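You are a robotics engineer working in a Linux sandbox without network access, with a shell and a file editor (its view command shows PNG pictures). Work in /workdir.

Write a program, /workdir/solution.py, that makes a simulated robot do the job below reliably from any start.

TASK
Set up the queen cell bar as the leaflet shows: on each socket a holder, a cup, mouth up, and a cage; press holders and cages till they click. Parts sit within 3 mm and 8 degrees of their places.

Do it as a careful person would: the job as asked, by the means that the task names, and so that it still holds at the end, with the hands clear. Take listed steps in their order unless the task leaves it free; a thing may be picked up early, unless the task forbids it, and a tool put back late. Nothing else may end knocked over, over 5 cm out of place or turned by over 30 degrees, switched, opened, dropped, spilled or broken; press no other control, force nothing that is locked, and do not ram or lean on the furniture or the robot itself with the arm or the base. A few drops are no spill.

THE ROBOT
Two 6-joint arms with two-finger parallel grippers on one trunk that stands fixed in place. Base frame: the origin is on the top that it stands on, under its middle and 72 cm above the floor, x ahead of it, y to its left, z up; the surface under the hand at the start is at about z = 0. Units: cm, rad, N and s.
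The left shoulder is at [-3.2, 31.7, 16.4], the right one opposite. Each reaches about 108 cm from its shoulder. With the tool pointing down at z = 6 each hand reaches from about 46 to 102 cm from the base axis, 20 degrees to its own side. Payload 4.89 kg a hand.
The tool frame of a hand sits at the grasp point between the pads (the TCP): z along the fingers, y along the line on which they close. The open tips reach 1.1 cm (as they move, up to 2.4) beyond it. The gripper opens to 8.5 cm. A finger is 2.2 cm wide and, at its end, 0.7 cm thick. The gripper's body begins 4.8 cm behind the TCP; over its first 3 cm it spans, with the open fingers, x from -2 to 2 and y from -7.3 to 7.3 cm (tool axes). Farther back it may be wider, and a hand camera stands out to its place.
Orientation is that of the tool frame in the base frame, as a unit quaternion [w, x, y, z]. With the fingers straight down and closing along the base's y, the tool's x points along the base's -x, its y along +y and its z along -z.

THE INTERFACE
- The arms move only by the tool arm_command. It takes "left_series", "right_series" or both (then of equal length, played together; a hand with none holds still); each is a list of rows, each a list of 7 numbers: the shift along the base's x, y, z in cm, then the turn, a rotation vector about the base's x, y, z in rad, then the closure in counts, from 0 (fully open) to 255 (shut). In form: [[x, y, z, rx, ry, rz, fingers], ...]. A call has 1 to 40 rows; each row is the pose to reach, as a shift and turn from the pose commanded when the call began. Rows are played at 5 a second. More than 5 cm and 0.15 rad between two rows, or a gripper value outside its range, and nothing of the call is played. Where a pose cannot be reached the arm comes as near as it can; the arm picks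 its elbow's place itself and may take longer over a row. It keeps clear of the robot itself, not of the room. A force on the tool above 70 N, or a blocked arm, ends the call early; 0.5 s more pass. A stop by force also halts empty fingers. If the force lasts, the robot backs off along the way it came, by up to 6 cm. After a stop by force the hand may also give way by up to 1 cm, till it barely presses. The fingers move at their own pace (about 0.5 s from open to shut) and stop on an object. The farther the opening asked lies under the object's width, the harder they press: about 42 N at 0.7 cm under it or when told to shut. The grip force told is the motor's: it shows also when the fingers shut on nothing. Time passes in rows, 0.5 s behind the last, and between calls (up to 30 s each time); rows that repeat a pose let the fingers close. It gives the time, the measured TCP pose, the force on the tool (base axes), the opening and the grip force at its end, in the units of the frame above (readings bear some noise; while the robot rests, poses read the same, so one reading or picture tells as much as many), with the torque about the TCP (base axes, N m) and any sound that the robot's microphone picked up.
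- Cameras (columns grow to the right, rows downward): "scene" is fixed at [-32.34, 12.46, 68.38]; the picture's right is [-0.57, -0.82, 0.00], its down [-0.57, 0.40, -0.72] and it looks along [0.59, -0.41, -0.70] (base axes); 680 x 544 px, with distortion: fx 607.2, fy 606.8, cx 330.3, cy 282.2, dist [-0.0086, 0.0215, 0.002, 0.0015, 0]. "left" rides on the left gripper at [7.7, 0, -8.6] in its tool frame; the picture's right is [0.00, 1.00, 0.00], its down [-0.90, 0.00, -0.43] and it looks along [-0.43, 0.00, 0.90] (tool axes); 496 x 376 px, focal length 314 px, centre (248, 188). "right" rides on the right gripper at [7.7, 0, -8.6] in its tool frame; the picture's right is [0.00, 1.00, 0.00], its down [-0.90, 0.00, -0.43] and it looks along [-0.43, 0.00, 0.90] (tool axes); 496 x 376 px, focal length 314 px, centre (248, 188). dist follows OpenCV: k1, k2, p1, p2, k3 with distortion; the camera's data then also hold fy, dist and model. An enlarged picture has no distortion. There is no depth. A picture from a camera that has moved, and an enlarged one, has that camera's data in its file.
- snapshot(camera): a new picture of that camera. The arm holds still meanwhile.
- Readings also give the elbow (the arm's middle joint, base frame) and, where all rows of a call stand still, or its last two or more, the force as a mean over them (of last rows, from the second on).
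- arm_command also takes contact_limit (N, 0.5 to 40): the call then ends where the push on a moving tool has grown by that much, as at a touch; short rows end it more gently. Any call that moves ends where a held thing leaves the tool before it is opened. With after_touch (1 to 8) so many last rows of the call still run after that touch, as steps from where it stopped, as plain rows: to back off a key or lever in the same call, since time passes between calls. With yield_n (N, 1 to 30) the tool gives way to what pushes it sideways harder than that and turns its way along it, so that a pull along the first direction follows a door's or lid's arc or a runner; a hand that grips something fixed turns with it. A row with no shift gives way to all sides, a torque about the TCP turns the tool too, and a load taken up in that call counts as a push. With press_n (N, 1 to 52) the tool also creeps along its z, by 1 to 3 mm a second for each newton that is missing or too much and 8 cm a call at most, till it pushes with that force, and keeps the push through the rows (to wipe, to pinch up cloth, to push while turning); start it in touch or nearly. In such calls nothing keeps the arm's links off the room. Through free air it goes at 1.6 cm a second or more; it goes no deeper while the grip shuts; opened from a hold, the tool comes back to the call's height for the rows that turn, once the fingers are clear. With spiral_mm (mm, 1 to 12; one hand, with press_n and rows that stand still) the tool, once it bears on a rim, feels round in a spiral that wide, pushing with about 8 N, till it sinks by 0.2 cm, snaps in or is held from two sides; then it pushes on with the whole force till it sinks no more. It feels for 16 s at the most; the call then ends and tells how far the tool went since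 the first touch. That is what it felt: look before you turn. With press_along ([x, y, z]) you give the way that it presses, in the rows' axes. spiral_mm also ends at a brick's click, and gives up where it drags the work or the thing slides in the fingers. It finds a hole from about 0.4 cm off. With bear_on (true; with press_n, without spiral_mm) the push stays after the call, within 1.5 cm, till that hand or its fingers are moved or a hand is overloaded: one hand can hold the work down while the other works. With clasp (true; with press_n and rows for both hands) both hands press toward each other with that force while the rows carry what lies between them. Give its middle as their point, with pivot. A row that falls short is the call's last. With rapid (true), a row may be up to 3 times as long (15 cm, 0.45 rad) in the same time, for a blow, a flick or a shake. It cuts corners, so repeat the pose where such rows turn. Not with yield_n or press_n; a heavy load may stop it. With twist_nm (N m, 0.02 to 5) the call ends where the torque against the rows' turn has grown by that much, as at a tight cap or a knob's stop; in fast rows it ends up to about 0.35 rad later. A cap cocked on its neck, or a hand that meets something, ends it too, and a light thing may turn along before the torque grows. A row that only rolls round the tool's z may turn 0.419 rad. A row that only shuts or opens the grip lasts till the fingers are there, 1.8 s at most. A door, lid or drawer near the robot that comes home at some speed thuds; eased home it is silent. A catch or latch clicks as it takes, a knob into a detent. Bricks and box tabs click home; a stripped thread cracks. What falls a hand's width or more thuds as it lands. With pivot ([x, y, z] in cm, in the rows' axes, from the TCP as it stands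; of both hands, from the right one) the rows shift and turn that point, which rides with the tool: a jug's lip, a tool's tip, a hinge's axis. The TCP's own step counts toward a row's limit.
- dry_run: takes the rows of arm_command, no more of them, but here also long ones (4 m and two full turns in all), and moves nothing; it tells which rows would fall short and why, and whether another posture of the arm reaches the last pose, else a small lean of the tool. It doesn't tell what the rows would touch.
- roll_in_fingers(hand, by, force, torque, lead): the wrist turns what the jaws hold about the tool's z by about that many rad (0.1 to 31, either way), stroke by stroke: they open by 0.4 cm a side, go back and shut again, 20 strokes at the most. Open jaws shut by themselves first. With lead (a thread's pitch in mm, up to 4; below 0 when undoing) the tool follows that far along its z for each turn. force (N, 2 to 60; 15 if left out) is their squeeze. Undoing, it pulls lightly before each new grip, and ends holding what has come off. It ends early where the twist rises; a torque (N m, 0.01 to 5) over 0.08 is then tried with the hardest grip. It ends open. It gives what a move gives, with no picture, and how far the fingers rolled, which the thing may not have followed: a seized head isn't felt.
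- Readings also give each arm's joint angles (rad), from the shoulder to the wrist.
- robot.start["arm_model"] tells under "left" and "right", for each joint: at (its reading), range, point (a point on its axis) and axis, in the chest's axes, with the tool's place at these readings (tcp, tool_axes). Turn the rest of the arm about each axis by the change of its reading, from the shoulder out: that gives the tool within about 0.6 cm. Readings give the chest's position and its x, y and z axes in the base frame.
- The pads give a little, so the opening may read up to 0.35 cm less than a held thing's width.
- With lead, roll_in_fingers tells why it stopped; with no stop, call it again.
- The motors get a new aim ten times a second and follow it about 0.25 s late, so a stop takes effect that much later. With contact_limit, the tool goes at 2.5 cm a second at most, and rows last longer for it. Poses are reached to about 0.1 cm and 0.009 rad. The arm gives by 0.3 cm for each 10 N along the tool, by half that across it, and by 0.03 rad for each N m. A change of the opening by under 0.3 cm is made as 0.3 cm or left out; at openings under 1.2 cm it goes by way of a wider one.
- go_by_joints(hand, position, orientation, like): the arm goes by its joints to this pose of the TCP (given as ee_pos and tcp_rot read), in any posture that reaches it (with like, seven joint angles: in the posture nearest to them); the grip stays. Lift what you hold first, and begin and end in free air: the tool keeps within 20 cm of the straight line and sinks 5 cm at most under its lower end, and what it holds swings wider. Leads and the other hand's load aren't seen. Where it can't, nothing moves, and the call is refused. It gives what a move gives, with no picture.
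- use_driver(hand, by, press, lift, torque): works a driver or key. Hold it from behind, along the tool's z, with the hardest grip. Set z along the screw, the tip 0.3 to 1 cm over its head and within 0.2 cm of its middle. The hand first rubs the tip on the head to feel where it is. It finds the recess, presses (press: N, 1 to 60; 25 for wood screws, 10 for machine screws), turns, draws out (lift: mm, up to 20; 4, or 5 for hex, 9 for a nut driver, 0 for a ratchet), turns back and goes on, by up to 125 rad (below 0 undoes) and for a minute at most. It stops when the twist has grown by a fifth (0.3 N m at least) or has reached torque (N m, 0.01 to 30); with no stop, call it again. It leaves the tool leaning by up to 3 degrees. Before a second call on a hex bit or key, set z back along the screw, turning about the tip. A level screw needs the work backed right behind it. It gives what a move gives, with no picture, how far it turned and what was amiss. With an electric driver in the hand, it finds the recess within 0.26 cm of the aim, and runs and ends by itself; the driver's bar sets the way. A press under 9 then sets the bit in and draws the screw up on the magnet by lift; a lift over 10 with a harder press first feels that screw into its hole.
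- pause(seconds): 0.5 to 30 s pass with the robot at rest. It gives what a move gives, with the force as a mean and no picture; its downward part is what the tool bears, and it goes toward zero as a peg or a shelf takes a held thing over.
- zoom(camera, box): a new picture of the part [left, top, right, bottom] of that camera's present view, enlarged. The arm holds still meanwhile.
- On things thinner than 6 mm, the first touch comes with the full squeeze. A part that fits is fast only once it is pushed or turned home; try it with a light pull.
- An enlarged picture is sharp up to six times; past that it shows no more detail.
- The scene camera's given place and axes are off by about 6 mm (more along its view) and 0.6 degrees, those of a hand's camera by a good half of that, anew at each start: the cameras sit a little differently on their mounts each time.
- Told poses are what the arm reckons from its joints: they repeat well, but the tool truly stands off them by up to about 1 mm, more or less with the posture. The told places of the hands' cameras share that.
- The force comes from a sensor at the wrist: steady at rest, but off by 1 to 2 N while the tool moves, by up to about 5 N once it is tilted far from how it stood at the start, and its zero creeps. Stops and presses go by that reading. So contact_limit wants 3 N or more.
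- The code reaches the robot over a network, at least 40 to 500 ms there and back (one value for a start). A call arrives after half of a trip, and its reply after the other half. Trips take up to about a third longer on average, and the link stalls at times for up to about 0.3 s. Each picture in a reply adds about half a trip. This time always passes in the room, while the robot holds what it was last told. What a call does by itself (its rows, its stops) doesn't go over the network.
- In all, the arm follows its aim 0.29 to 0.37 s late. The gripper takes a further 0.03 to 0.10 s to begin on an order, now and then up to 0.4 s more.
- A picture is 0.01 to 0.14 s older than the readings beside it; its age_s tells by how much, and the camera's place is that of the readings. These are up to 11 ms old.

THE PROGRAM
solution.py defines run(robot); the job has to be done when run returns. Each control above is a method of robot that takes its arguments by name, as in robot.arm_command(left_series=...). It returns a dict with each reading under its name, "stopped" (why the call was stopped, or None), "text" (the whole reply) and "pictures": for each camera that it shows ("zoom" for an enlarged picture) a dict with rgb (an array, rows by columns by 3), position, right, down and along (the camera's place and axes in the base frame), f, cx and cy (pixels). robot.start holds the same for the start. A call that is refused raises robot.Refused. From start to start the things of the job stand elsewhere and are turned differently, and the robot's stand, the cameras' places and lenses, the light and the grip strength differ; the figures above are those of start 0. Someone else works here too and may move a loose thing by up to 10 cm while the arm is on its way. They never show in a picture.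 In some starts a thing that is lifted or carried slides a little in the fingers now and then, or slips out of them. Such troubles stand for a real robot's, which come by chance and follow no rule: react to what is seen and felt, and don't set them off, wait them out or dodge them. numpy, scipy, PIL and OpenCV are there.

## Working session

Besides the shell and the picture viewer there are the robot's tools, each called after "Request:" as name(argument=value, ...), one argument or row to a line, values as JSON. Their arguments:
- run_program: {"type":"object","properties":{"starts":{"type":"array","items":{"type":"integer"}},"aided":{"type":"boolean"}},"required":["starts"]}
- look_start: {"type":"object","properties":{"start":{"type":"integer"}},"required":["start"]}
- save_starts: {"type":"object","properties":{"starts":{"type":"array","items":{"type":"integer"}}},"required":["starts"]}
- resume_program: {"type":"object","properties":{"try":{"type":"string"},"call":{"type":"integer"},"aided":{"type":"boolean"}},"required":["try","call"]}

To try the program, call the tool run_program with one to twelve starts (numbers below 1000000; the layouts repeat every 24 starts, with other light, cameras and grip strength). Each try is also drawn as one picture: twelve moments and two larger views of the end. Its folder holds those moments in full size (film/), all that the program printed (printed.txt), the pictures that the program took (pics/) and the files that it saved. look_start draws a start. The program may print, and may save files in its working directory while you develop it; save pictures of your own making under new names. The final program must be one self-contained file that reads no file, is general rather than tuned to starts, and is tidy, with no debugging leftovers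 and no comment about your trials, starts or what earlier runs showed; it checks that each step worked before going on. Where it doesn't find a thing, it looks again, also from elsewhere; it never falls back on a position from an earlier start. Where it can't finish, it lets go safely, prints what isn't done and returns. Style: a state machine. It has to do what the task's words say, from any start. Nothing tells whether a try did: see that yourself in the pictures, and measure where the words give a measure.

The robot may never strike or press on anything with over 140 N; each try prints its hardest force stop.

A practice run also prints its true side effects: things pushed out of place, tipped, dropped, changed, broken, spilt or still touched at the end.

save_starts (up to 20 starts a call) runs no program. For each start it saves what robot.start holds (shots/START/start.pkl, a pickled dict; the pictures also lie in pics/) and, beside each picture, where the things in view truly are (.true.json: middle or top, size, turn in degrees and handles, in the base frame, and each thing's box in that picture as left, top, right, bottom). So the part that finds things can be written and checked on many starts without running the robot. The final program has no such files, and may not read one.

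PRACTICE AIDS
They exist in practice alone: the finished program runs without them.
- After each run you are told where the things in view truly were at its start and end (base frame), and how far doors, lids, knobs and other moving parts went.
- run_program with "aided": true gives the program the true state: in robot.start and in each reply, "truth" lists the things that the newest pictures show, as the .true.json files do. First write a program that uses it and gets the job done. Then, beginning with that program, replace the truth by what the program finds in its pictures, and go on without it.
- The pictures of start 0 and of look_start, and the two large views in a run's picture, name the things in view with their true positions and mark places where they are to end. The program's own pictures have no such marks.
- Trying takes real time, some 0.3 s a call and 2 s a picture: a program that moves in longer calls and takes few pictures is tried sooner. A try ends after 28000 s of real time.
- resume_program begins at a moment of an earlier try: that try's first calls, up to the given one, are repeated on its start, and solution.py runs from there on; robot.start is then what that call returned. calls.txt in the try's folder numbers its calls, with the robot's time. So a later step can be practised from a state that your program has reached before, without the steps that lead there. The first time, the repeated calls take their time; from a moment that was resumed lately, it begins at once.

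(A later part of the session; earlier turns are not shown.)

```bash
cd /workdir && cat src/20_plan.py src/40_hand.py
```

```text
# ------------------------------------------------------------- choosing a grip

HOVER = 5.0          # the hand looks at a part from so far before its grip
OVER_SOCKET = 1.0    # and at a socket with the part so far above what is on it
LEANS = np.radians([-58, 46])  # how the tool may be tilted while it mounts a part


@dataclass
class Grip:
    """A way to take a loose part, and where the part then goes."""
    arm: Arm
    part: Part
    pose: np.ndarray = None
    approach: np.ndarray = None  # from the grip to the pose that the hand comes from
    opening: float = FULL_OPENING
    cost: float = 0.0
    socket: int = None           # None: the part is put down again, for a better grip
    target: np.ndarray = None


def pad_cover(part, poses):
    """Where along a part's axis the pads begin, and how much of it they cover."""
    heights = np.linspace(0, part.kind.length, 67)
    points = (part.along(heights) - poses[:, None, :3, 3]) @ poses[:, :3, :3]
    inside = ((abs(points[..., 0]) < PAD_HALF_WIDTH) & (points[..., 2] < PAD_TIP)
              & (points[..., 2] > PAD_TIP - PAD_LENGTH))
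    return heights[inside.argmax(1)], inside.sum(1) * heights[1]


def under_tcp(axes, opening):
    """How far the pads reach below the TCP."""
    return PAD_HALF_WIDTH * abs(axes[:, 2, 0]) - pad_tip(opening) * axes[:, 2, 2]


def grip_poses(part, by_ends=False):
    """Tool poses that have the part between the pads; their tilts; which hold it by a pad's edge."""
    kind = part.kind
    if part.lying:
        stations = [0.0] if by_ends else (kind.length / 2 - 0.2) * np.linspace(-1, 1, 11)
        yaw, tilt, station = grid(bearing(part.axis) + by_ends * np.pi / 2 + np.array([0, np.pi]),
                                  np.radians([-30, -15, 0, 15, 33, 39, 45, 51, 57, 62]), stations).T
        axes = tool_axes(yaw, tilt)
        span = part.span(axes[0, :, 1])
        position = (part.centre + station[:, None] * part.axis - (pad_tip(span) - 0.45) * axes[..., 2]
                    + np.clip(tilt, -0.6, 0.6)[:, None] * axes[..., 0])
        position[:, 2] = part.centre[2] - kind.radius + 0.22 + under_tcp(axes, span)
        return make_pose(axes, position), tilt, np.zeros_like(tilt)
    yaw, tilt, edge = grid(np.radians(np.arange(0, 360, 15)),
                           np.radians([-36, -27, -18, -9, 0, 12, 25, 35, 45]), [0, -1, 1]).T
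    axes = tool_axes(yaw, tilt)
    crossing = np.where(edge, 0.6 * edge, -np.clip(1.45 * tilt, -1.05, 1.05))
    height = max(kind.bare, kind.length - 2.8) + 0.05 + 0.1 * abs(tilt) - kind.length / 2
    position = part.centre + height[:, None] * UP - crossing[:, None] * axes[..., 0] - PAD_TIP * axes[..., 2]
    return make_pose(axes, position), tilt, abs(edge)


def lean_of(axis):
    """The tilt at which a tool holds upright a part that has this axis in its frame."""
    return np.arctan2(axis[..., 0], -axis[..., 2])


def tightness(clearance):
    """A cost that grows as room runs out."""
    return np.where(clearance > 0, 1.2 * np.maximum(1.5 - clearance, 0) ** 2, np.inf)


def travel(arm, joints, start=None):
    start = arm.joints if start is None else start
    return np.nan_to_num(abs(joints - start).max(-1), nan=np.inf, posinf=np.inf)


def reluctance(arm, joints):
    """A cost for postures like those in which something has failed."""
    return np.nan_to_num(2.5 * np.exp(-(arm.from_shunned(joints) / 7.0) ** 2).sum(-1))


def clear_grips(room, arm, part, poses, costs):
    """The best of these poses that the arm has room for, as grips, the cheapest first."""
    grips = []
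    joints = arm.solve(poses)
    costs = costs + 0.2 * travel(arm, joints) + reluctance(arm, joints)
    for batch in np.array_split(np.argsort(costs), len(costs) // 40 + 1):
        if not len(batch) or any(grip.cost + 1.0 < costs[batch[0]] for grip in grips):
            break
        for slack, extra in ((1.5, 0.0), (0.9, 1.0), (0.55, 2.5)):
            opening = part.span(poses[0, :3, 1]) + slack
            free = batch[room.clearance(arm, joints[batch], opening, skip=part) > 0]
            for backward in (0.0, 1.0):
                approach = UP - backward * poses[free, :3, 2]
                approach *= HOVER / approach[:, 2:]
                gaps = [room.clearance(arm, arm.solve(shifted(poses[free], share * approach)),
                                       opening, skip=part) for share in (0.0, 0.4, 1.0)]
                totals = costs[free] + extra + 0.3 * backward + tightness(np.min(gaps, 0))
                grips += [Grip(arm, part, pose, way, opening, total)
                          for pose, way, total in zip(poses[free], approach, totals) if total < np.inf]
    return sorted(grips, key=lambda grip: grip.cost)


def holding_poses(held, axes, point):
    """Tool poses with these axes that bring the held part's lower end to the point."""
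    return make_pose(axes, point - axes @ held.along(0.0))


def best_mounting(room, arm, held, sockets, start=None):
    """Cost, socket and tool pose of the best way to mount a held part."""
    kind = held.kind
    turns = np.radians([0, -15, 15, -30, 30, -45, 45])
    side, turn = grid([-np.pi / 2, np.pi / 2], turns).T
    axes = tool_axes(bearing(room.bar[:3, 0]) + side + turn, lean_of(held.axis) + 0 * turn)
    best = np.inf, None, None
    for socket in sockets:
        poses = holding_poses(held, axes, room.socket(socket, kind.seat))
        rises = (-0.3, kind.entry - kind.seat + OVER_SOCKET, HOVER + 1.0)
        joints = [arm.solve(shifted(poses, rise * UP)) for rise in rises]
        gap = room.clearance(arm, np.vstack(joints), 2 * kind.radius + 1.0, skip=socket)
        cost = (tightness(gap.reshape(3, -1).min(0)) + 1.5 * abs(turn)
                + 0.2 * travel(arm, joints[0], start) + reluctance(arm, joints[1]))
        if cost.min() < best[0] - 0.5:
            best = cost.min(), socket, poses[cost.argmin()]
    return best


def direct_grip(room, arm, part, sockets):
    """The best grip in which this arm can take the part straight to a socket, or None."""
    if part.lying and not part.known:
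        return None
    kind = part.kind
    poses, _, by_edge = grip_poses(part)
    begin, cover = pad_cover(part, poses)
    lean = lean_of(part.axis @ poses[:, :3, :3])
    wanted = min(kind.length - kind.bare - 0.1, 2.1)
    usable = ((lean > LEANS[0]) & (lean < LEANS[1])
              & (begin > kind.bare - 0.1) & (cover > 0.7 * wanted))
    if not part.lying:
        costs = 3.0 * abs(lean) + 1.0 * np.maximum(lean, 0)
    elif kind is CAGE:
        costs = 3.0 * abs(lean + np.pi / 4) + 0.5 * abs(begin - kind.length / 2)
    else:
        costs = 6.0 * abs(lean) + 3.0 * abs(begin - kind.bare - 0.1)
    best, tried = None, {}
    for grip in clear_grips(room, arm, part, poses[usable], (costs + 1.5 * by_edge)[usable]):
        if best is not None and grip.cost + 0.3 > best.cost or len(tried) > 8:
            break
        held = part.moved(np.linalg.inv(grip.pose))
        key = round(float(lean_of(held.axis)), 2)
        if key not in tried:
            tried[key] = cost, socket, target = best_mounting(room, arm, held, sockets, arm.solve(grip.pose))
            if socket is not None and (best is None or grip.cost + cost < best.cost):
                best = replace(grip, cost=grip.cost + cost, socket=socket, target=target)
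    return best


def resting_poses(held, axes, spot):
    """Tool poses with these axes that put the held part down on the bench at the spot."""
    centre, axis = axes @ held.centre, axes @ held.axis
    slope = np.minimum(abs(axis[:, 2]), 1.0)
    under_part = held.kind.length / 2 * slope + held.kind.radius * np.sqrt(1 - slope ** 2) - centre[:, 2]
    position = spot - centre
    position[:, 2] = np.maximum(under_part + 0.03, under_tcp(axes, held.span()) + 0.2)
    return make_pose(axes, position)


def resting_places(room, arm, held, tilt, near):
    """Yields tool poses that put a held part down in the open, the nearest first."""
    spots = place(room.bar, grid(np.arange(-30, 31, 6), np.arange(-20, 21, 4), [0]))
    space = np.minimum(room.to_work(spots + UP), room.to_furniture(spots + UP) - 3.0)
    order = np.argsort(norm(spots - near) - 4.0 * np.minimum(space, 8.0))
    yaws = np.radians(np.arange(0, 360, 30))
    for spot in spots[order[space[order] > 4.5]][:14]:
        poses = resting_poses(held, tool_axes(yaws, tilt + 0 * yaws), spot)
        joints = [arm.solve(shifted(poses, rise * UP)) for rise in (0.0, HOVER)]
        gap = room.clearance(arm, np.vstack(joints), held.span() + 1.5)
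        yield from poses[(gap.reshape(2, -1).min(0) > 0.3) & (reluctance(arm, joints[1]) < 1.0)]


def relay_grip(room, arm, part, sockets):
    """A grip and a place to put the part down such that it can be mounted from there, or None."""
    overturned = not part.lying and part.axis[2] < 0
    grips = []
    for by_ends in {False, part.lying}:
        poses, tilts, by_edge = grip_poses(part, by_ends)
        begin, cover = pad_cover(part, poses)
        usable = (cover > min(0.35 * part.kind.length, 1.4)) & (tilts < -0.5 if overturned else True)
        costs = (2.0 * abs(tilts) + 1.5 * (by_edge + by_ends)
                 + 0.5 * abs(begin + cover / 2 - part.kind.length / 2))
        grips += clear_grips(room, arm, part, poses[usable], costs[usable])
    if not grips:
        return None
    grip = min(grips, key=lambda each: each.cost)
    held = replace(part.moved(np.linalg.inv(grip.pose)), known=True)
    tilt = lean_of(grip.pose[2, :3]) + overturned * np.pi / 2
    later = copy(room)
    later.loose = [each for each in room.loose if each is not part]
    plans = []
    for count, target in enumerate(resting_places(later, arm, held, tilt, part.centre)):
        for taker in room.arms if count > 20 else [arm]:
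            sequel = with_other_at_rest(later, taker, direct_grip, held.moved(target), sockets)
            if sequel is not None:
                plans.append(replace(grip, cost=grip.cost + sequel.cost, target=target))
        if plans and count >= 11 or count > 60:
            break
    return min(plans, key=lambda plan: plan.cost, default=None)


def best_grip(room, working_arm, parts, sockets):
    """The grip to go on with: straight to a socket, else to a better place, else to make room."""
    neighbours = [other for other in room.loose if other not in parts and other.failures < 3
                  and any(to_part(part.centre, other) < 6.0 for part in parts)]
    for planner, choice in ((direct_grip, parts), (relay_grip, parts), (relay_grip, neighbours)):
        grips = [with_other_at_rest(room, arm, planner, part, sockets)
                 for part in choice for arm in room.arms]
        if any(grips):
            return min(filter(None, grips), key=lambda grip: (
                grip.cost + 2.0 * grip.part.failures + 1.0 * (grip.arm is not working_arm)))
    return None


def rest_posture(room, arm):
    """Raised, and turned outward as far as the wall allows, so that the shoulder is out of the way."""
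    turns = np.arange(0.7, -2.65, -0.05)
    postures = np.array([(turn, -0.2, 0.95, 0.75, np.pi / 2, 0.0) for turn in turns])
    if room.bar is None:
        return np.r_[arm.joints[0], postures[0, 1:]]
    _, _, end, link, _ = arm.skeleton(postures)
    free = local(room.bar, end + WRIST_LINK * link)[:, 1] < WALL_BEHIND_BAR - 10.0
    return postures[-1 if free.all() else max(free.argmin() - 1, 0)]


def with_other_at_rest(room, arm, planner, *arguments):
    """Plans for an arm as if the other one had already made way."""
    other = room.other(arm)
    joints, other.joints = other.joints, rest_posture(room, other)
    try:
        return planner(room, arm, *arguments)
    finally:
        other.joints = joints


def viewing_posture(room, arm, mount, target, distance, directions, tolerance):
    """Cost and joint angles of a view of the target from about one of these directions."""
    yaw, tilt = grid(np.radians(np.arange(0, 360, 15)), np.radians(np.arange(-30, 76, 10))).T
    axes = tool_axes(yaw, tilt)
    poses = make_pose(axes, target - axes @ place(mount, (0.0, -0.12 * distance, distance)))
    eyes, joints = (poses @ mount)[:, :3, 3], arm.solve(poses)
    off = np.arccos(np.minimum(unit(eyes - target) @ np.transpose(directions), 1)).min(1) / tolerance
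    usable = (off < 1) & room.in_sight(eyes, target, arm, joints)
    if not usable.any():
        return np.inf, None
    gap = np.minimum(*(room.clearance(arm, joints[usable], opening, floor=TRAVEL_FLOOR)
                       for opening in (2.0, FULL_OPENING)))
    cost = tightness(gap - 0.5) + travel(arm, joints[usable]) + reluctance(arm, joints[usable]) + 1.5 * off[usable]
    return cost.min(), joints[usable][cost.argmin()]


# ------------------------------------------------------------------- the hands

ROW_SHIFT, ROW_TURN, CALL_ROWS, CALL_TURN = 4.5, 0.135, 38, 2.7
COUNTS_PER_CM = 29.94


class Interrupted(Exception):
    """A move through free air has ended early or has fallen short."""


def camera_pose(data):
    axes = np.column_stack([data["right"], data["down"], data["along"]])
    return make_pose(Rotation.from_matrix(axes).as_matrix(), data["position"])


class Hand:
    """One arm with its gripper, force sensor and camera."""

    def __init__(self, robot, name):
        self.robot, self.name, self.arm = robot, name, Arm(name, robot.start)
        self.opening = FULL_OPENING  # what the fingers were last told
        self.held = None             # the part between them, in the tool frame
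        self.clicked = False
        self.read(robot.start)
        self.lens = robot.start["pictures"][name]
        self.told_mount = np.linalg.inv(self.pose) @ camera_pose(self.lens)
        self.mount = self.told_mount
        self.bench_colour = np.zeros(3)

    def read(self, reply):
        turn = Rotation.from_quat(np.roll(reply[self.name + "_tcp_rot"], -1))
        self.pose = make_pose(turn.as_matrix(), reply[self.name + "_ee_pos"])
        self.force = np.array(reply[self.name + "_ft_force"])
        self.width, self.squeeze = reply[self.name + "_width"], reply[self.name + "_grasp_force"]
        self.clicked |= "snap" in str(reply.get("heard"))
        joints = self.arm.solve(self.pose)
        told = np.delete(reply[self.name + "_joint angles"], 2)
        self.arm.joints = joints if abs(joints - told).max() < 0.2 else told

    def holding(self):
        return (self.held is not None and self.squeeze > 5.0
                and -0.4 < self.width - self.held.span() < 0.25)

    def play(self, moves, opening=None, **options):
        """Plays shifts and turns from the commanded pose, then sets the opening; tells of a stop."""
        openings = [self.opening] * len(moves) + [self.opening if opening is None else opening]
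        counts = np.clip(np.round((FULL_OPENING - np.array(openings)) * COUNTS_PER_CM), 0, 255)
        rows = [[*map(float, move), int(count)] for move, count in zip([*moves, moves[-1]], counts)]
        reply = self.robot.arm_command(**{self.name + "_series": rows}, **options)
        self.read(reply)
        if not reply["stopped"]:
            self.opening = openings[-1]
        return reply["stopped"]

    def set_opening(self, opening):
        self.play([np.zeros(6)], opening)

    def nudge(self, shift):
        """Shifts the commanded pose, whatever the tool bears on."""
        return self.play([np.r_[shift, 0, 0, 0]])

    def glide(self, pose, step=2.0, opening=None, **options):
        """Goes straight to a pose that is near."""
        move = difference(pose, self.pose)
        count = min(int(max(norm(move[:3]) / step, norm(move[3:]) / ROW_TURN)) + 1, CALL_ROWS)
        return self.play(np.linspace(0, move, count + 1)[1:], opening, **options)

    def follow(self, way, opening=None):
        """Goes through free air along joint angles, easing in and out."""
        poses = self.arm.forward(way)
        turns = Rotation.from_matrix(poses[1:, :3, :3] @ poses[:-1, :3, :3].swapaxes(1, 2))
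        efforts = np.maximum(norm(np.diff(poses[:, :3, 3], axis=0)) / ROW_SHIFT,
                             turns.magnitude() / ROW_TURN)
        count = int(efforts.sum()) + 3
        pace = np.minimum(3, np.minimum(np.arange(1, count + 1), np.arange(count, 0, -1)))
        marks = np.cumsum(pace) / pace.sum() * efforts.sum()
        poses = self.arm.forward(np.column_stack(
            [np.interp(marks, np.r_[0, np.cumsum(efforts)], joint) for joint in way.T]))
        origin = self.pose
        while len(poses):
            moves = difference(poses[:CALL_ROWS], origin)
            moves = moves[np.maximum.accumulate(norm(moves[:, 3:])) < CALL_TURN]
            stopped = self.play(moves, opening if len(moves) == len(poses) else None)
            misses = norm(difference(poses[:len(moves)], self.pose) * (1, 1, 1, 10, 10, 10))
            if stopped or misses[-1] > 0.8:
                self.arm.shun(poses[min(misses.argmin() + 1, len(moves) - 1)])
                raise Interrupted(stopped or "the arm fell short")
            origin, poses = poses[len(moves) - 1], poses[len(moves):]

    def shoot(self, points=None, screened=True):
        """A new picture, enlarged around the points if any are given."""
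        if points is None:
            data = self.robot.snapshot(camera=self.name)["pictures"][self.name]
        else:
            whole = Picture(self.lens, self.pose @ self.mount)
            pixels = whole.pixels(np.reshape(points, (-1, 3)))
            half = whole.size * np.clip((np.ptp(pixels, axis=0) / whole.size).max(), 1 / 6, 0.98) / 2
            middle = np.clip((pixels.min(0) + pixels.max(0)) / 2, half, whole.size - half)
            box = [float(value) for value in (*(middle - half), *(middle + half))]
            data = self.robot.zoom(camera=self.name, box=box)["pictures"]["zoom"]
        self.pose = camera_pose(data) @ np.linalg.inv(self.told_mount)
        balls = hand_balls(self.width)
        balls = balls[balls[:, 2] > -7.0] if screened else balls[:0]
        screens = np.column_stack([place(self.pose, balls[:, :3]), balls[:, 3]])
        return Picture(data, self.pose @ self.mount, screens, self.bench_colour)

    def calibrate(self):
        """Finds how the camera truly sits, from its view of the open fingers."""
        pictures = [self.shoot(place(self.pose, grid((-1.3, 1.3), (3.7 * side, 5.5 * side), (-3.2, 2.0))), False)
                    for side in (-1, 1)]
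        seeming, found = find_pads(pictures, self.pose)
        if found > 0.85:
            self.mount = np.linalg.inv(seeming) @ self.pose @ self.mount
        return found > 0.85
```

```bash
cd /workdir && cat src/50_job.py
```

```text
# --------------------------------------------------------------------- the job

WELL_SEEN = 0.65   # share of an outline that has to be found
MOST_ROUNDS = 110  # of choosing a part or recovering
TIP_PUSH = 58.0    # hardest push with the finger tips


class State(Enum):
    GET_READY = auto()
    FIND_BAR = auto()
    FIND_LEAFLET = auto()
    SEARCH = auto()
    CHOOSE = auto()
    INSPECT = auto()
    APPROACH = auto()
    PICK = auto()
    ALIGN = auto()
    INSERT = auto()
    RELEASE = auto()
    VERIFY = auto()
    PUSH_HOME = auto()
    REVIEW = auto()
    PUT_DOWN = auto()
    RECOVER = auto()
    LET_GO = auto()
    FINISH = auto()
    DONE = auto()


class Job:
    """The state machine: each state is the method of its name, which returns the next state."""

    def __init__(self, robot):
        self.robot = robot
        self.hands = [Hand(robot, "left"), Hand(robot, "right")]
        self.room = Room([hand.arm for hand in self.hands])
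        self.hand = self.hands[0]  # the one at work
        self.grip = None           # of the part in work
        self.overviews = []
        self.lost = []             # parts that were not where they had been seen
        self.search_from = None
        self.sweeps = 0            # searches in a row that left a part unfound
        self.rounds = 0
        self.attempts = 0          # of the present step with the part in work
        self.reviewed = 0          # steps of the leaflet that have been looked over
        self.unloaded = 0.0        # the force reading in free air

    def run(self):
        state = State.GET_READY
        while state is not State.DONE:
            try:
                state = getattr(self, state.name.lower())()
            except (Interrupted, self.robot.Refused) as trouble:
                print(f"{state.name} was interrupted: {trouble}")
                state = State.RECOVER
        for index, count in enumerate(self.room.mounted):
            lacking = ", ".join(kind.name for kind in STEPS[count:])
            print(f"Socket {index + 1}:", f"not done: {lacking}" if lacking else "complete")

    # Moving

    def move(self, hand, joints, opening=None):
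        way = None if np.isnan(joints).any() else self.room.route(hand.arm, joints, hand.width, hand.held)
        if way is None:
            hand.arm.shun(hand.arm.forward(joints))
            raise Interrupted("there is no clear way")
        hand.follow(way, opening)

    def rest(self, hand):
        posture = rest_posture(self.room, hand.arm)
        if travel(hand.arm, posture) > 0.2:
            self.move(hand, posture, FULL_OPENING)

    def use(self, arm):
        """Gives the work to this arm; the other one makes way."""
        for hand in self.hands:
            if hand.arm is arm:
                self.hand = hand
            else:
                self.rest(hand)

    def look_at(self, target, distance, directions=(UP,), tolerance=0.6):
        """Brings a hand's camera to a view of the target; tells whether that has worked."""
        views = [(*with_other_at_rest(self.room, hand.arm, viewing_posture, hand.mount, target,
                                      distance, directions, tolerance), hand) for hand in self.hands]
        cost, joints, hand = min(views, key=lambda view: view[0] + (view[2] is not self.hand))
        if not np.isfinite(cost):
            return False
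        try:
            self.use(hand.arm)
            self.move(hand, joints, FULL_OPENING)
        except Interrupted as trouble:
            print(f"A view was given up: {trouble}")
            return False
        return True

    def over_socket(self, height):
        """The tool pose that holds the part on the socket's axis, its lower end at this height."""
        held = self.hand.held
        axes = tool_axes(bearing(self.grip.target[:3, 0]), lean_of(held.axis))
        return holding_poses(held, axes, self.room.socket(self.grip.socket, height))

    def push(self, limit, lowest):
        """Pushes down in small steps, giving way sideways, till it clicks; then eases off."""
        hand, clicked = self.hand, self.hand.clicked
        for _ in range(24):
            load = hand.force - self.unloaded
            if hand.clicked != clicked or load[2] > limit or hand.pose[2, 3] < lowest:
                break
            step = np.clip((limit - load[2]) / 45, 0.12, 0.3 if hand.held else 0.5)
            hand.nudge(np.r_[0.008 * load[:2], -step])
        for _ in range(4):
            load = hand.force - self.unloaded
            if load[2] < 5.0:
                break
            hand.nudge(load[2] / 33 * UP)

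    # Measuring

    def measure_bar(self, picture, slack):
        """Corrects the bar's pose by this picture; tells whether the bar was seen."""
        picture.screens = np.vstack([picture.screens, *map(part_balls, self.room.mounted_parts())])
        pose, found = fit_pose([(picture, picture.rgb)], bar_outline, self.room.bar,
                               (slack, slack, 0, 0, 0, 0.02 * slack), slack)
        if found > 0.5:
            self.room.bar = pose
        return found > 0.5

    def measure_held(self, picture):
        """Corrects where the part sits in the fingers; tells whether it was seen."""
        hand = self.hand
        guess, jaws = hand.held.moved(hand.pose), hand.pose[:3, 1]
        axes = np.column_stack([np.cross(jaws, guess.axis), jaws, guess.axis])
        part, found = fit_part(picture, guess, axes, (0, 0.05, 0.4, 0, 0.003, 0), 0.9)
        free, better = fit_part(picture, part, axes, (0.3, 0.05, 0.4, 0, 0.03, 0), 0.7)
        if better > found + 0.2:
            part, found = free, better
        if found > 0.4:
            hand.held = part.moved(np.linalg.inv(hand.pose))
        return found > 0.4

    def measure_seated(self, index, kind):
        """The part of this kind on a socket, from the present view; None if it isn't seen."""
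        part = self.room.seated(index, kind)
        picture = self.hand.shoot(np.vstack([part.hull(0.8), self.room.around_socket(index)]))
        seen, found = fit_part(picture, part, np.eye(3), (0.02, 0.02, 0.6, 0.02, 0.02, 0), 0.7)
        placed = norm((seen.centre - part.centre)[:2]) < 0.45 and seen.axis[2] > np.cos(0.35)
        return seen if found > 0.55 and placed and colour_share(picture, seen) > 0.2 else None

    def look_for_seated(self, index, kind):
        """The same, but before it gives None it also looks from two other places."""
        room = self.room
        beside_bar = [unit(UP + side * room.bar[:3, 1]) for side in (0.8, -0.8)]
        seen = self.measure_seated(index, kind)
        for distance in (28.0, 21.0):
            if seen is None and self.look_at(room.socket(index, kind.entry), distance, beside_bar, 0.35):
                self.measure_bar(self.hand.shoot(room.around_socket(index)), 0.5)
                seen = self.measure_seated(index, kind)
                if seen is None:
                    self.hand.arm.shun(self.hand.pose)
        return seen

    def take_stock(self):
        """Brings the list of loose parts up to date; gives the picture and its view of the bench."""
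        room, hand = self.room, self.hand
        picture = hand.shoot()
        bench = open_bench(picture, room)
        bar = picture.cover(*room.bar_corners(0.3))
        hand.bench_colour = picture.balance(bench & ~bar)
        room.loose = [part for part in room.loose if not picture.read(bench, part.hull()).all()
                      or colour_share(picture, part) > (0.5 if part.kind is CAGE else 0.08)]
        for kind in STEPS:
            mask = picture.coloured_like(kind) & bench & ~(bar & (kind is not CAGE))
            for _ in range(7):
                known = room.mounted_parts() + [part for part in room.loose if part.kind is kind]
                patch = largest_patch(picture, mask & ~picture.cover(*(p.hull(0.6) for p in known)), kind)
                if patch is None:
                    break
                part = self.examine(picture, kind, patch[0])
                if part is not None and picture.read(bench, part.hull()).mean() > 0.7:
                    room.loose = [other for other in room.loose if not overlap(other, part)] + [part]
                else:
                    mask &= ~patch[1]
        return picture, bench

    def examine(self, picture, kind, point):
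        """The part of this kind that an enlarged picture shows around a point, or None."""
        corners = (0.7 * kind.length + 0.8) * grid((-1, 1), (-1, 1)) @ picture.pose[:3, :2].T
        close = self.hand.shoot(point + corners)
        part, found = find_part(close, kind, point, self.room.floors(point))
        if found < WELL_SEEN:
            return None
        part.failures = max((old.failures for old in self.lost if overlap(old, part)), default=0)
        return with_ends_told(close, part) if part.lying and kind is CAGE else part

    # Setbacks

    def fail(self, weight=1.0):
        self.grip.part.failures += weight

    def lose(self, near):
        """Gives up what was known of the part in work, so that it is looked for."""
        self.fail()
        self.lost.append(self.grip.part)
        self.room.loose = [part for part in self.room.loose if part is not self.grip.part]
        self.hand.held, self.grip, self.search_from = None, None, near
        return State.SEARCH

    # The states

    def get_ready(self):
        """Raises the hands and finds how their cameras sit."""
        for hand in self.hands:
            for roll in (0.0, 0.7, -0.7):
                self.move(hand, rest_posture(self.room, hand.arm) + (0, 0, 0, 0, 0, roll), FULL_OPENING)
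                if hand.calibrate():
                    break
            self.overviews.append((hand, hand.shoot()))
        return State.FIND_BAR

    def find_bar(self):
        finds = [(*find_bar(picture), picture) for _, picture in self.overviews]
        for spot in grid([25, 50], [0, -25, 25], [BAR_TOP]):
            if best_fit(finds)[1] < 0.7 and self.look_at(spot, 62.0):
                picture = self.hand.shoot()
                self.overviews.append((self.hand, picture))
                finds.append((*find_bar(picture), picture))
        for self.room.bar, match, picture in sorted(finds, key=lambda find: -find[1]):
            if match > 0.6 and self.measure_bar(picture, 1.0):
                self.search_from = self.room.bar[:3, 3]
                return State.FIND_LEAFLET
        print("The bar was not found.")
        self.room.bar = None
        return State.FINISH

    def find_leaflet(self):
        """Finds the leaflet's stand and other large things, to keep clear of them."""
        room = self.room
        for spot in place(room.bar, grid([0, 25, -25], [10], [2])):
            if self.look_at(spot, 62.0):
                self.overviews.append((self.hand, self.hand.shoot()))
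            for hand, picture in self.overviews:
                hand.bench_colour = picture.balance(open_bench(picture, room))
            pictures = [picture for _, picture in self.overviews]
            room.leaflet, room.bulky = find_leaflet(pictures, room.bar), find_skeps(pictures, room.bar)
            if room.leaflet is not None:
                break
        return State.SEARCH

    def search(self):
        """Looks the bench over, outward from search_from, till every part is accounted for."""
        room = self.room
        spots = grid(*(np.arange(low + 2, high, 3) for low, high in zip(*BENCH)), [1.4])
        order = np.argsort(norm((spots - local(room.bar, self.search_from)) * (1, 1.6, 0)))
        spots = place(room.bar, spots[order])
        spots = spots[room.to_furniture(spots) > 0]
        direction = unit(UP + 0.5 * level(2.4 * self.sweeps) * bool(self.sweeps))
        while len(spots) and any(room.missing(kind) > 0 for kind in STEPS):
            unseen = norm(spots - spots[0]) > 3.5
            if self.look_at(spots[0], 36.0 if self.sweeps else 48.0, [direction], 0.8):
                picture, bench = self.take_stock()
                unseen &= picture.read(cv2.erode(np.uint8(bench), np.ones((11, 11))), spots) < 0.5
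            spots = spots[unseen]
        self.sweeps = self.sweeps + 1 if any(room.missing(kind) > 0 for kind in STEPS) else 0
        return State.CHOOSE

    def choose(self):
        """Picks the next part of the leaflet's first unfinished step, and a grip for it."""
        room, self.grip = self.room, None
        self.rounds += 1
        if self.rounds > MOST_ROUNDS:
            return State.FINISH
        if min(room.mounted) > self.reviewed:
            return State.REVIEW
        for kind in STEPS:
            sockets = room.sockets_for(kind)
            if not sockets:
                continue
            parts = [part for part in room.loose if part.kind is kind and part.failures < MOST_FAILURES]
            unsure = [part for part in parts if part.lying and not part.known and part.looks < 3]
            if unsure:
                nearest = min(unsure, key=lambda part: norm(part.centre - self.hand.pose[:3, 3]))
                self.grip = Grip(self.hand.arm, nearest)
                return State.INSPECT
            self.grip = best_grip(room, self.hand.arm, parts, sockets)
            if self.grip is not None:
                return State.APPROACH
            for part in parts:
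                part.failures = MOST_FAILURES
            if room.missing(kind) > 0 and self.sweeps < 3:
                return State.SEARCH
        return State.FINISH

    def inspect(self):
        """Looks into one end of a lying part."""
        part = self.grip.part
        part.looks += 1
        if self.look_at(part.centre, 25.0, [unit(UP + side * part.axis) for side in (1.2, -1.2)], 0.3):
            picture = self.hand.shoot(part.hull(1.0))
            seen, found = fit_resting(picture, part, 0.7)
            seen = with_ends_told(picture, seen)
            if found < WELL_SEEN or not seen.known:
                self.hand.arm.shun(self.hand.pose)
            if found < WELL_SEEN:
                return self.lose(part.centre)
            part.centre, part.axis, part.known = seen.centre, seen.axis, seen.known
        return State.CHOOSE

    def approach(self):
        """Goes to just before the grip, and checks that the part and its neighbours haven't moved."""
        room, grip, part = self.room, self.grip, self.grip.part
        self.use(grip.arm)
        self.move(self.hand, grip.arm.solve(shifted(grip.pose, grip.approach)), grip.opening)
        self.take_stock()
        picture = self.hand.shoot(part.hull(1.0))
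        seen, found = fit_resting(picture, part, 0.7)
        if part not in room.loose or found < WELL_SEEN:
            grip.arm.shun(grip.pose)
            return self.lose(part.centre)
        turn = np.cross(part.axis, seen.axis)[2]
        grip.pose = flat_pose(*seen.centre[:2], turn) @ flat_pose(*-part.centre[:2], 0.0) @ grip.pose
        if norm(seen.centre - part.centre) > 0.8 or abs(turn) > 0.15:
            seen.known = False
        seen = with_ends_told(picture, seen)
        as_planned = seen.axis @ part.axis > 0 and (seen.known or not seen.lying or grip.socket is None)
        part.centre, part.axis, part.known = seen.centre, seen.axis, seen.known
        gap = room.clearance(grip.arm, grip.arm.solve(grip.pose), grip.opening, skip=part)
        if as_planned and gap > -0.05:
            return State.PICK
        self.fail(0.5)
        return State.CHOOSE

    def pick(self):
        hand, grip, kind = self.hand, self.grip, self.grip.part.kind
        hand.glide(grip.pose, 0.5, contact_limit=6.0)
        if norm(hand.pose[:3, 3] - grip.pose[:3, 3]) < 0.35:
            held = grip.part.moved(np.linalg.inv(hand.pose))
            squared = (0, 1, 0) if held.span() == kind.length else (1, 0, 1)
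            hand.held = replace(held, centre=held.centre * (1, 0, 1), axis=unit(held.axis * squared))
            hand.set_opening(held.span() - kind.squeeze)
        if hand.holding():
            self.room.loose.remove(grip.part)
            self.attempts, hand.clicked = 0, False
        else:
            hand.held = None
            hand.arm.shun(grip.pose)
            hand.set_opening(grip.opening)
        hand.glide(shifted(grip.pose, grip.approach), 1.5)
        if not hand.holding():
            return State.RECOVER
        return State.PUT_DOWN if grip.socket is None else State.ALIGN

    def align(self):
        """Holds the part over the socket, and measures both from one place till they are in line."""
        hand, room, index, kind = self.hand, self.room, self.grip.socket, self.grip.part.kind
        height = kind.entry + OVER_SOCKET
        self.move(hand, hand.arm.solve(self.over_socket(height)))
        for _ in range(4):
            if not hand.holding():
                return State.RECOVER
            part = hand.held.moved(hand.pose)
            picture = hand.shoot(room.around_socket(index))
            picture.screens = np.vstack([picture.screens, part_balls(part)])
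            seen = self.measure_bar(picture, 0.5) & self.measure_held(hand.shoot(part.hull(0.8), False))
            move = difference(self.over_socket(height), hand.pose)
            begin, _ = pad_cover(hand.held, np.eye(4)[None])
            seated = hand.arm.solve(self.over_socket(kind.seat))
            if begin < 0.5 * kind.bare or room.clearance(hand.arm, seated, hand.width, skip=index) < 0:
                break
            if seen and norm(move[:2]) < 0.35 and norm(move[3:]) < 0.06:
                return State.INSERT
            hand.glide(self.over_socket(height + 0.7 * (not seen)))
        hand.arm.shun(hand.pose)
        self.fail()
        return State.PUT_DOWN

    def insert(self):
        """Lowers the part onto the socket and presses it on, as hard as the grip allows."""
        hand, kind = self.hand, self.grip.part.kind
        hand.glide(self.over_socket(kind.entry + 0.4))
        self.unloaded = hand.force
        if hand.holding():
            hand.glide(self.over_socket(kind.seat), 0.2, contact_limit=4.0)
        if not hand.holding():
            return State.RECOVER
        if place(hand.pose, hand.held.along(0.0))[2] > kind.caught:
            hand.glide(self.over_socket(kind.entry + OVER_SOCKET))
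            self.attempts += 1
            self.fail(0.4)
            return State.ALIGN if self.attempts < 2 else State.PUT_DOWN
        if kind.press:
            self.push(kind.press, self.over_socket(kind.seat - 0.4)[2, 3])
        return State.RELEASE

    def release(self):
        hand, kind = self.hand, self.grip.part.kind
        hand.held, self.attempts = None, 0
        hand.set_opening(2 * kind.radius + 1.0)
        hand.glide(shifted(hand.pose, (HOVER + 1.0) * UP), 1.5)
        return State.VERIFY

    def verify(self):
        """A part is mounted when it is seen straight on its seat and, if it should, has clicked."""
        room, index, kind = self.room, self.grip.socket, self.grip.part.kind
        clicked = any(hand.clicked and hand.arm is self.grip.arm for hand in self.hands)
        room.unfinished.add(index)
        seen = self.look_for_seated(index, kind)
        if seen is None:
            room.unfinished.remove(index)
            return self.lose(room.socket(index))
        home = seen.along(0.0)[2] < kind.seat + 0.25 and seen.axis[2] > np.cos(np.radians(5))
        if home and (clicked or not kind.press) or (home or clicked) and self.attempts >= 2:
            room.unfinished.remove(index)
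            room.mounted[index] += 1
            return State.CHOOSE
        self.attempts += 1
        return State.PUSH_HOME if self.attempts <= 3 else State.CHOOSE

    def push_home(self):
        """Presses on the part's top with the finger tips."""
        self.use(self.grip.arm)
        hand, room, index, kind = self.hand, self.room, self.grip.socket, self.grip.part.kind
        opening = 0.7 * (kind is HOLDER)
        yaws = np.radians(np.arange(0, 360, 15))
        poses = make_pose(tool_axes(yaws, 0 * yaws), room.socket(index, kind.seat + kind.length + PAD_TIP))
        joints = hand.arm.solve(poses)
        gaps = room.clearance(hand.arm, joints, opening, skip=index)
        home = poses[np.argmin(tightness(gaps) + travel(hand.arm, joints) + reluctance(hand.arm, joints))]
        self.move(hand, hand.arm.solve(shifted(home, 2.5 * UP)), opening)
        self.unloaded = hand.force
        hand.glide(home, 0.2, contact_limit=4.0)
        if kind.press:
            self.push(TIP_PUSH, home[2, 3] - 0.5)
        hand.glide(shifted(home, HOVER * UP), 1.5, 2 * kind.radius + 1.5)
        return State.VERIFY

    def review(self):
        """After each step of the leaflet: checks that its part is still on every socket."""
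        room = self.room
        beside_bar = [unit(UP + side * room.bar[:3, 1]) for side in (0.8, -0.8)]
        self.look_at(place(room.bar, [0, 0, PEG_TOP]), 28.0, beside_bar, 0.35)
        for index, count in enumerate(room.mounted):
            if self.look_for_seated(index, STEPS[count - 1]) is None:
                room.mounted[index] -= 1
                self.search_from = room.socket(index)
        self.reviewed = min(room.mounted)
        return State.SEARCH

    def put_down(self):
        """Brings the held part to an open place, to be taken anew."""
        hand, grip = self.hand, self.grip
        if grip.socket is not None or grip.target is None:
            pivoted = np.cross(hand.held.axis, grip.part.axis @ grip.pose[:3, :3])[1]
            tilt = lean_of(grip.pose[2, :3]) + pivoted
            places = resting_places(self.room, hand.arm, hand.held, tilt, hand.pose[:3, 3])
            grip.socket, grip.target, hand.held.known = None, next(places, grip.pose), False
        target, grip.target = grip.target, None
        self.move(hand, hand.arm.solve(shifted(target, HOVER * UP)))
        return State.LET_GO

    def let_go(self):
        """Lowers the held part straight down till it rests on something, and opens the fingers."""
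        hand, kind = self.hand, self.grip.part.kind
        part = hand.held.moved(hand.pose)
        spot = part.centre * (1, 1, 0)
        hand.glide(resting_poses(hand.held, hand.pose[None, :3, :3], spot)[0], 0.35, contact_limit=4.0)
        axis = unit(part.axis * ((1, 1, 0) if part.lying else UP))
        self.room.loose.append(replace(resting(kind, spot, axis), known=part.known,
                                       failures=self.grip.part.failures + 0.5))
        hand.set_opening(hand.held.span() + 1.5)
        hand.held, self.grip = None, None
        hand.glide(shifted(hand.pose, HOVER * UP), 1.5)
        return State.CHOOSE

    def recover(self):
        """After a stop or a failed grip: sets down what is still held, looks for what is not."""
        hand, room, grip = self.hand, self.room, self.grip
        self.rounds += 1
        if self.rounds > MOST_ROUNDS + 10:
            return State.DONE
        if room.bar is None:
            return State.GET_READY
        if grip is None:
            return State.CHOOSE
        self.fail()
        if grip.part in room.loose:
            return State.CHOOSE
        if hand.holding():
            self.attempts += 1
            return State.PUT_DOWN if self.attempts < 6 else State.LET_GO
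        if grip.socket in room.unfinished:
            return State.VERIFY
        if grip.socket is not None and norm((hand.pose[:3, 3] - room.socket(grip.socket))[:2]) < 4.0:
            return State.RELEASE
        return self.lose(hand.pose[:3, 3])

    def finish(self):
        for hand in self.hands:
            self.rest(hand)
        return State.DONE


def run(robot):
    Job(robot).run()
```

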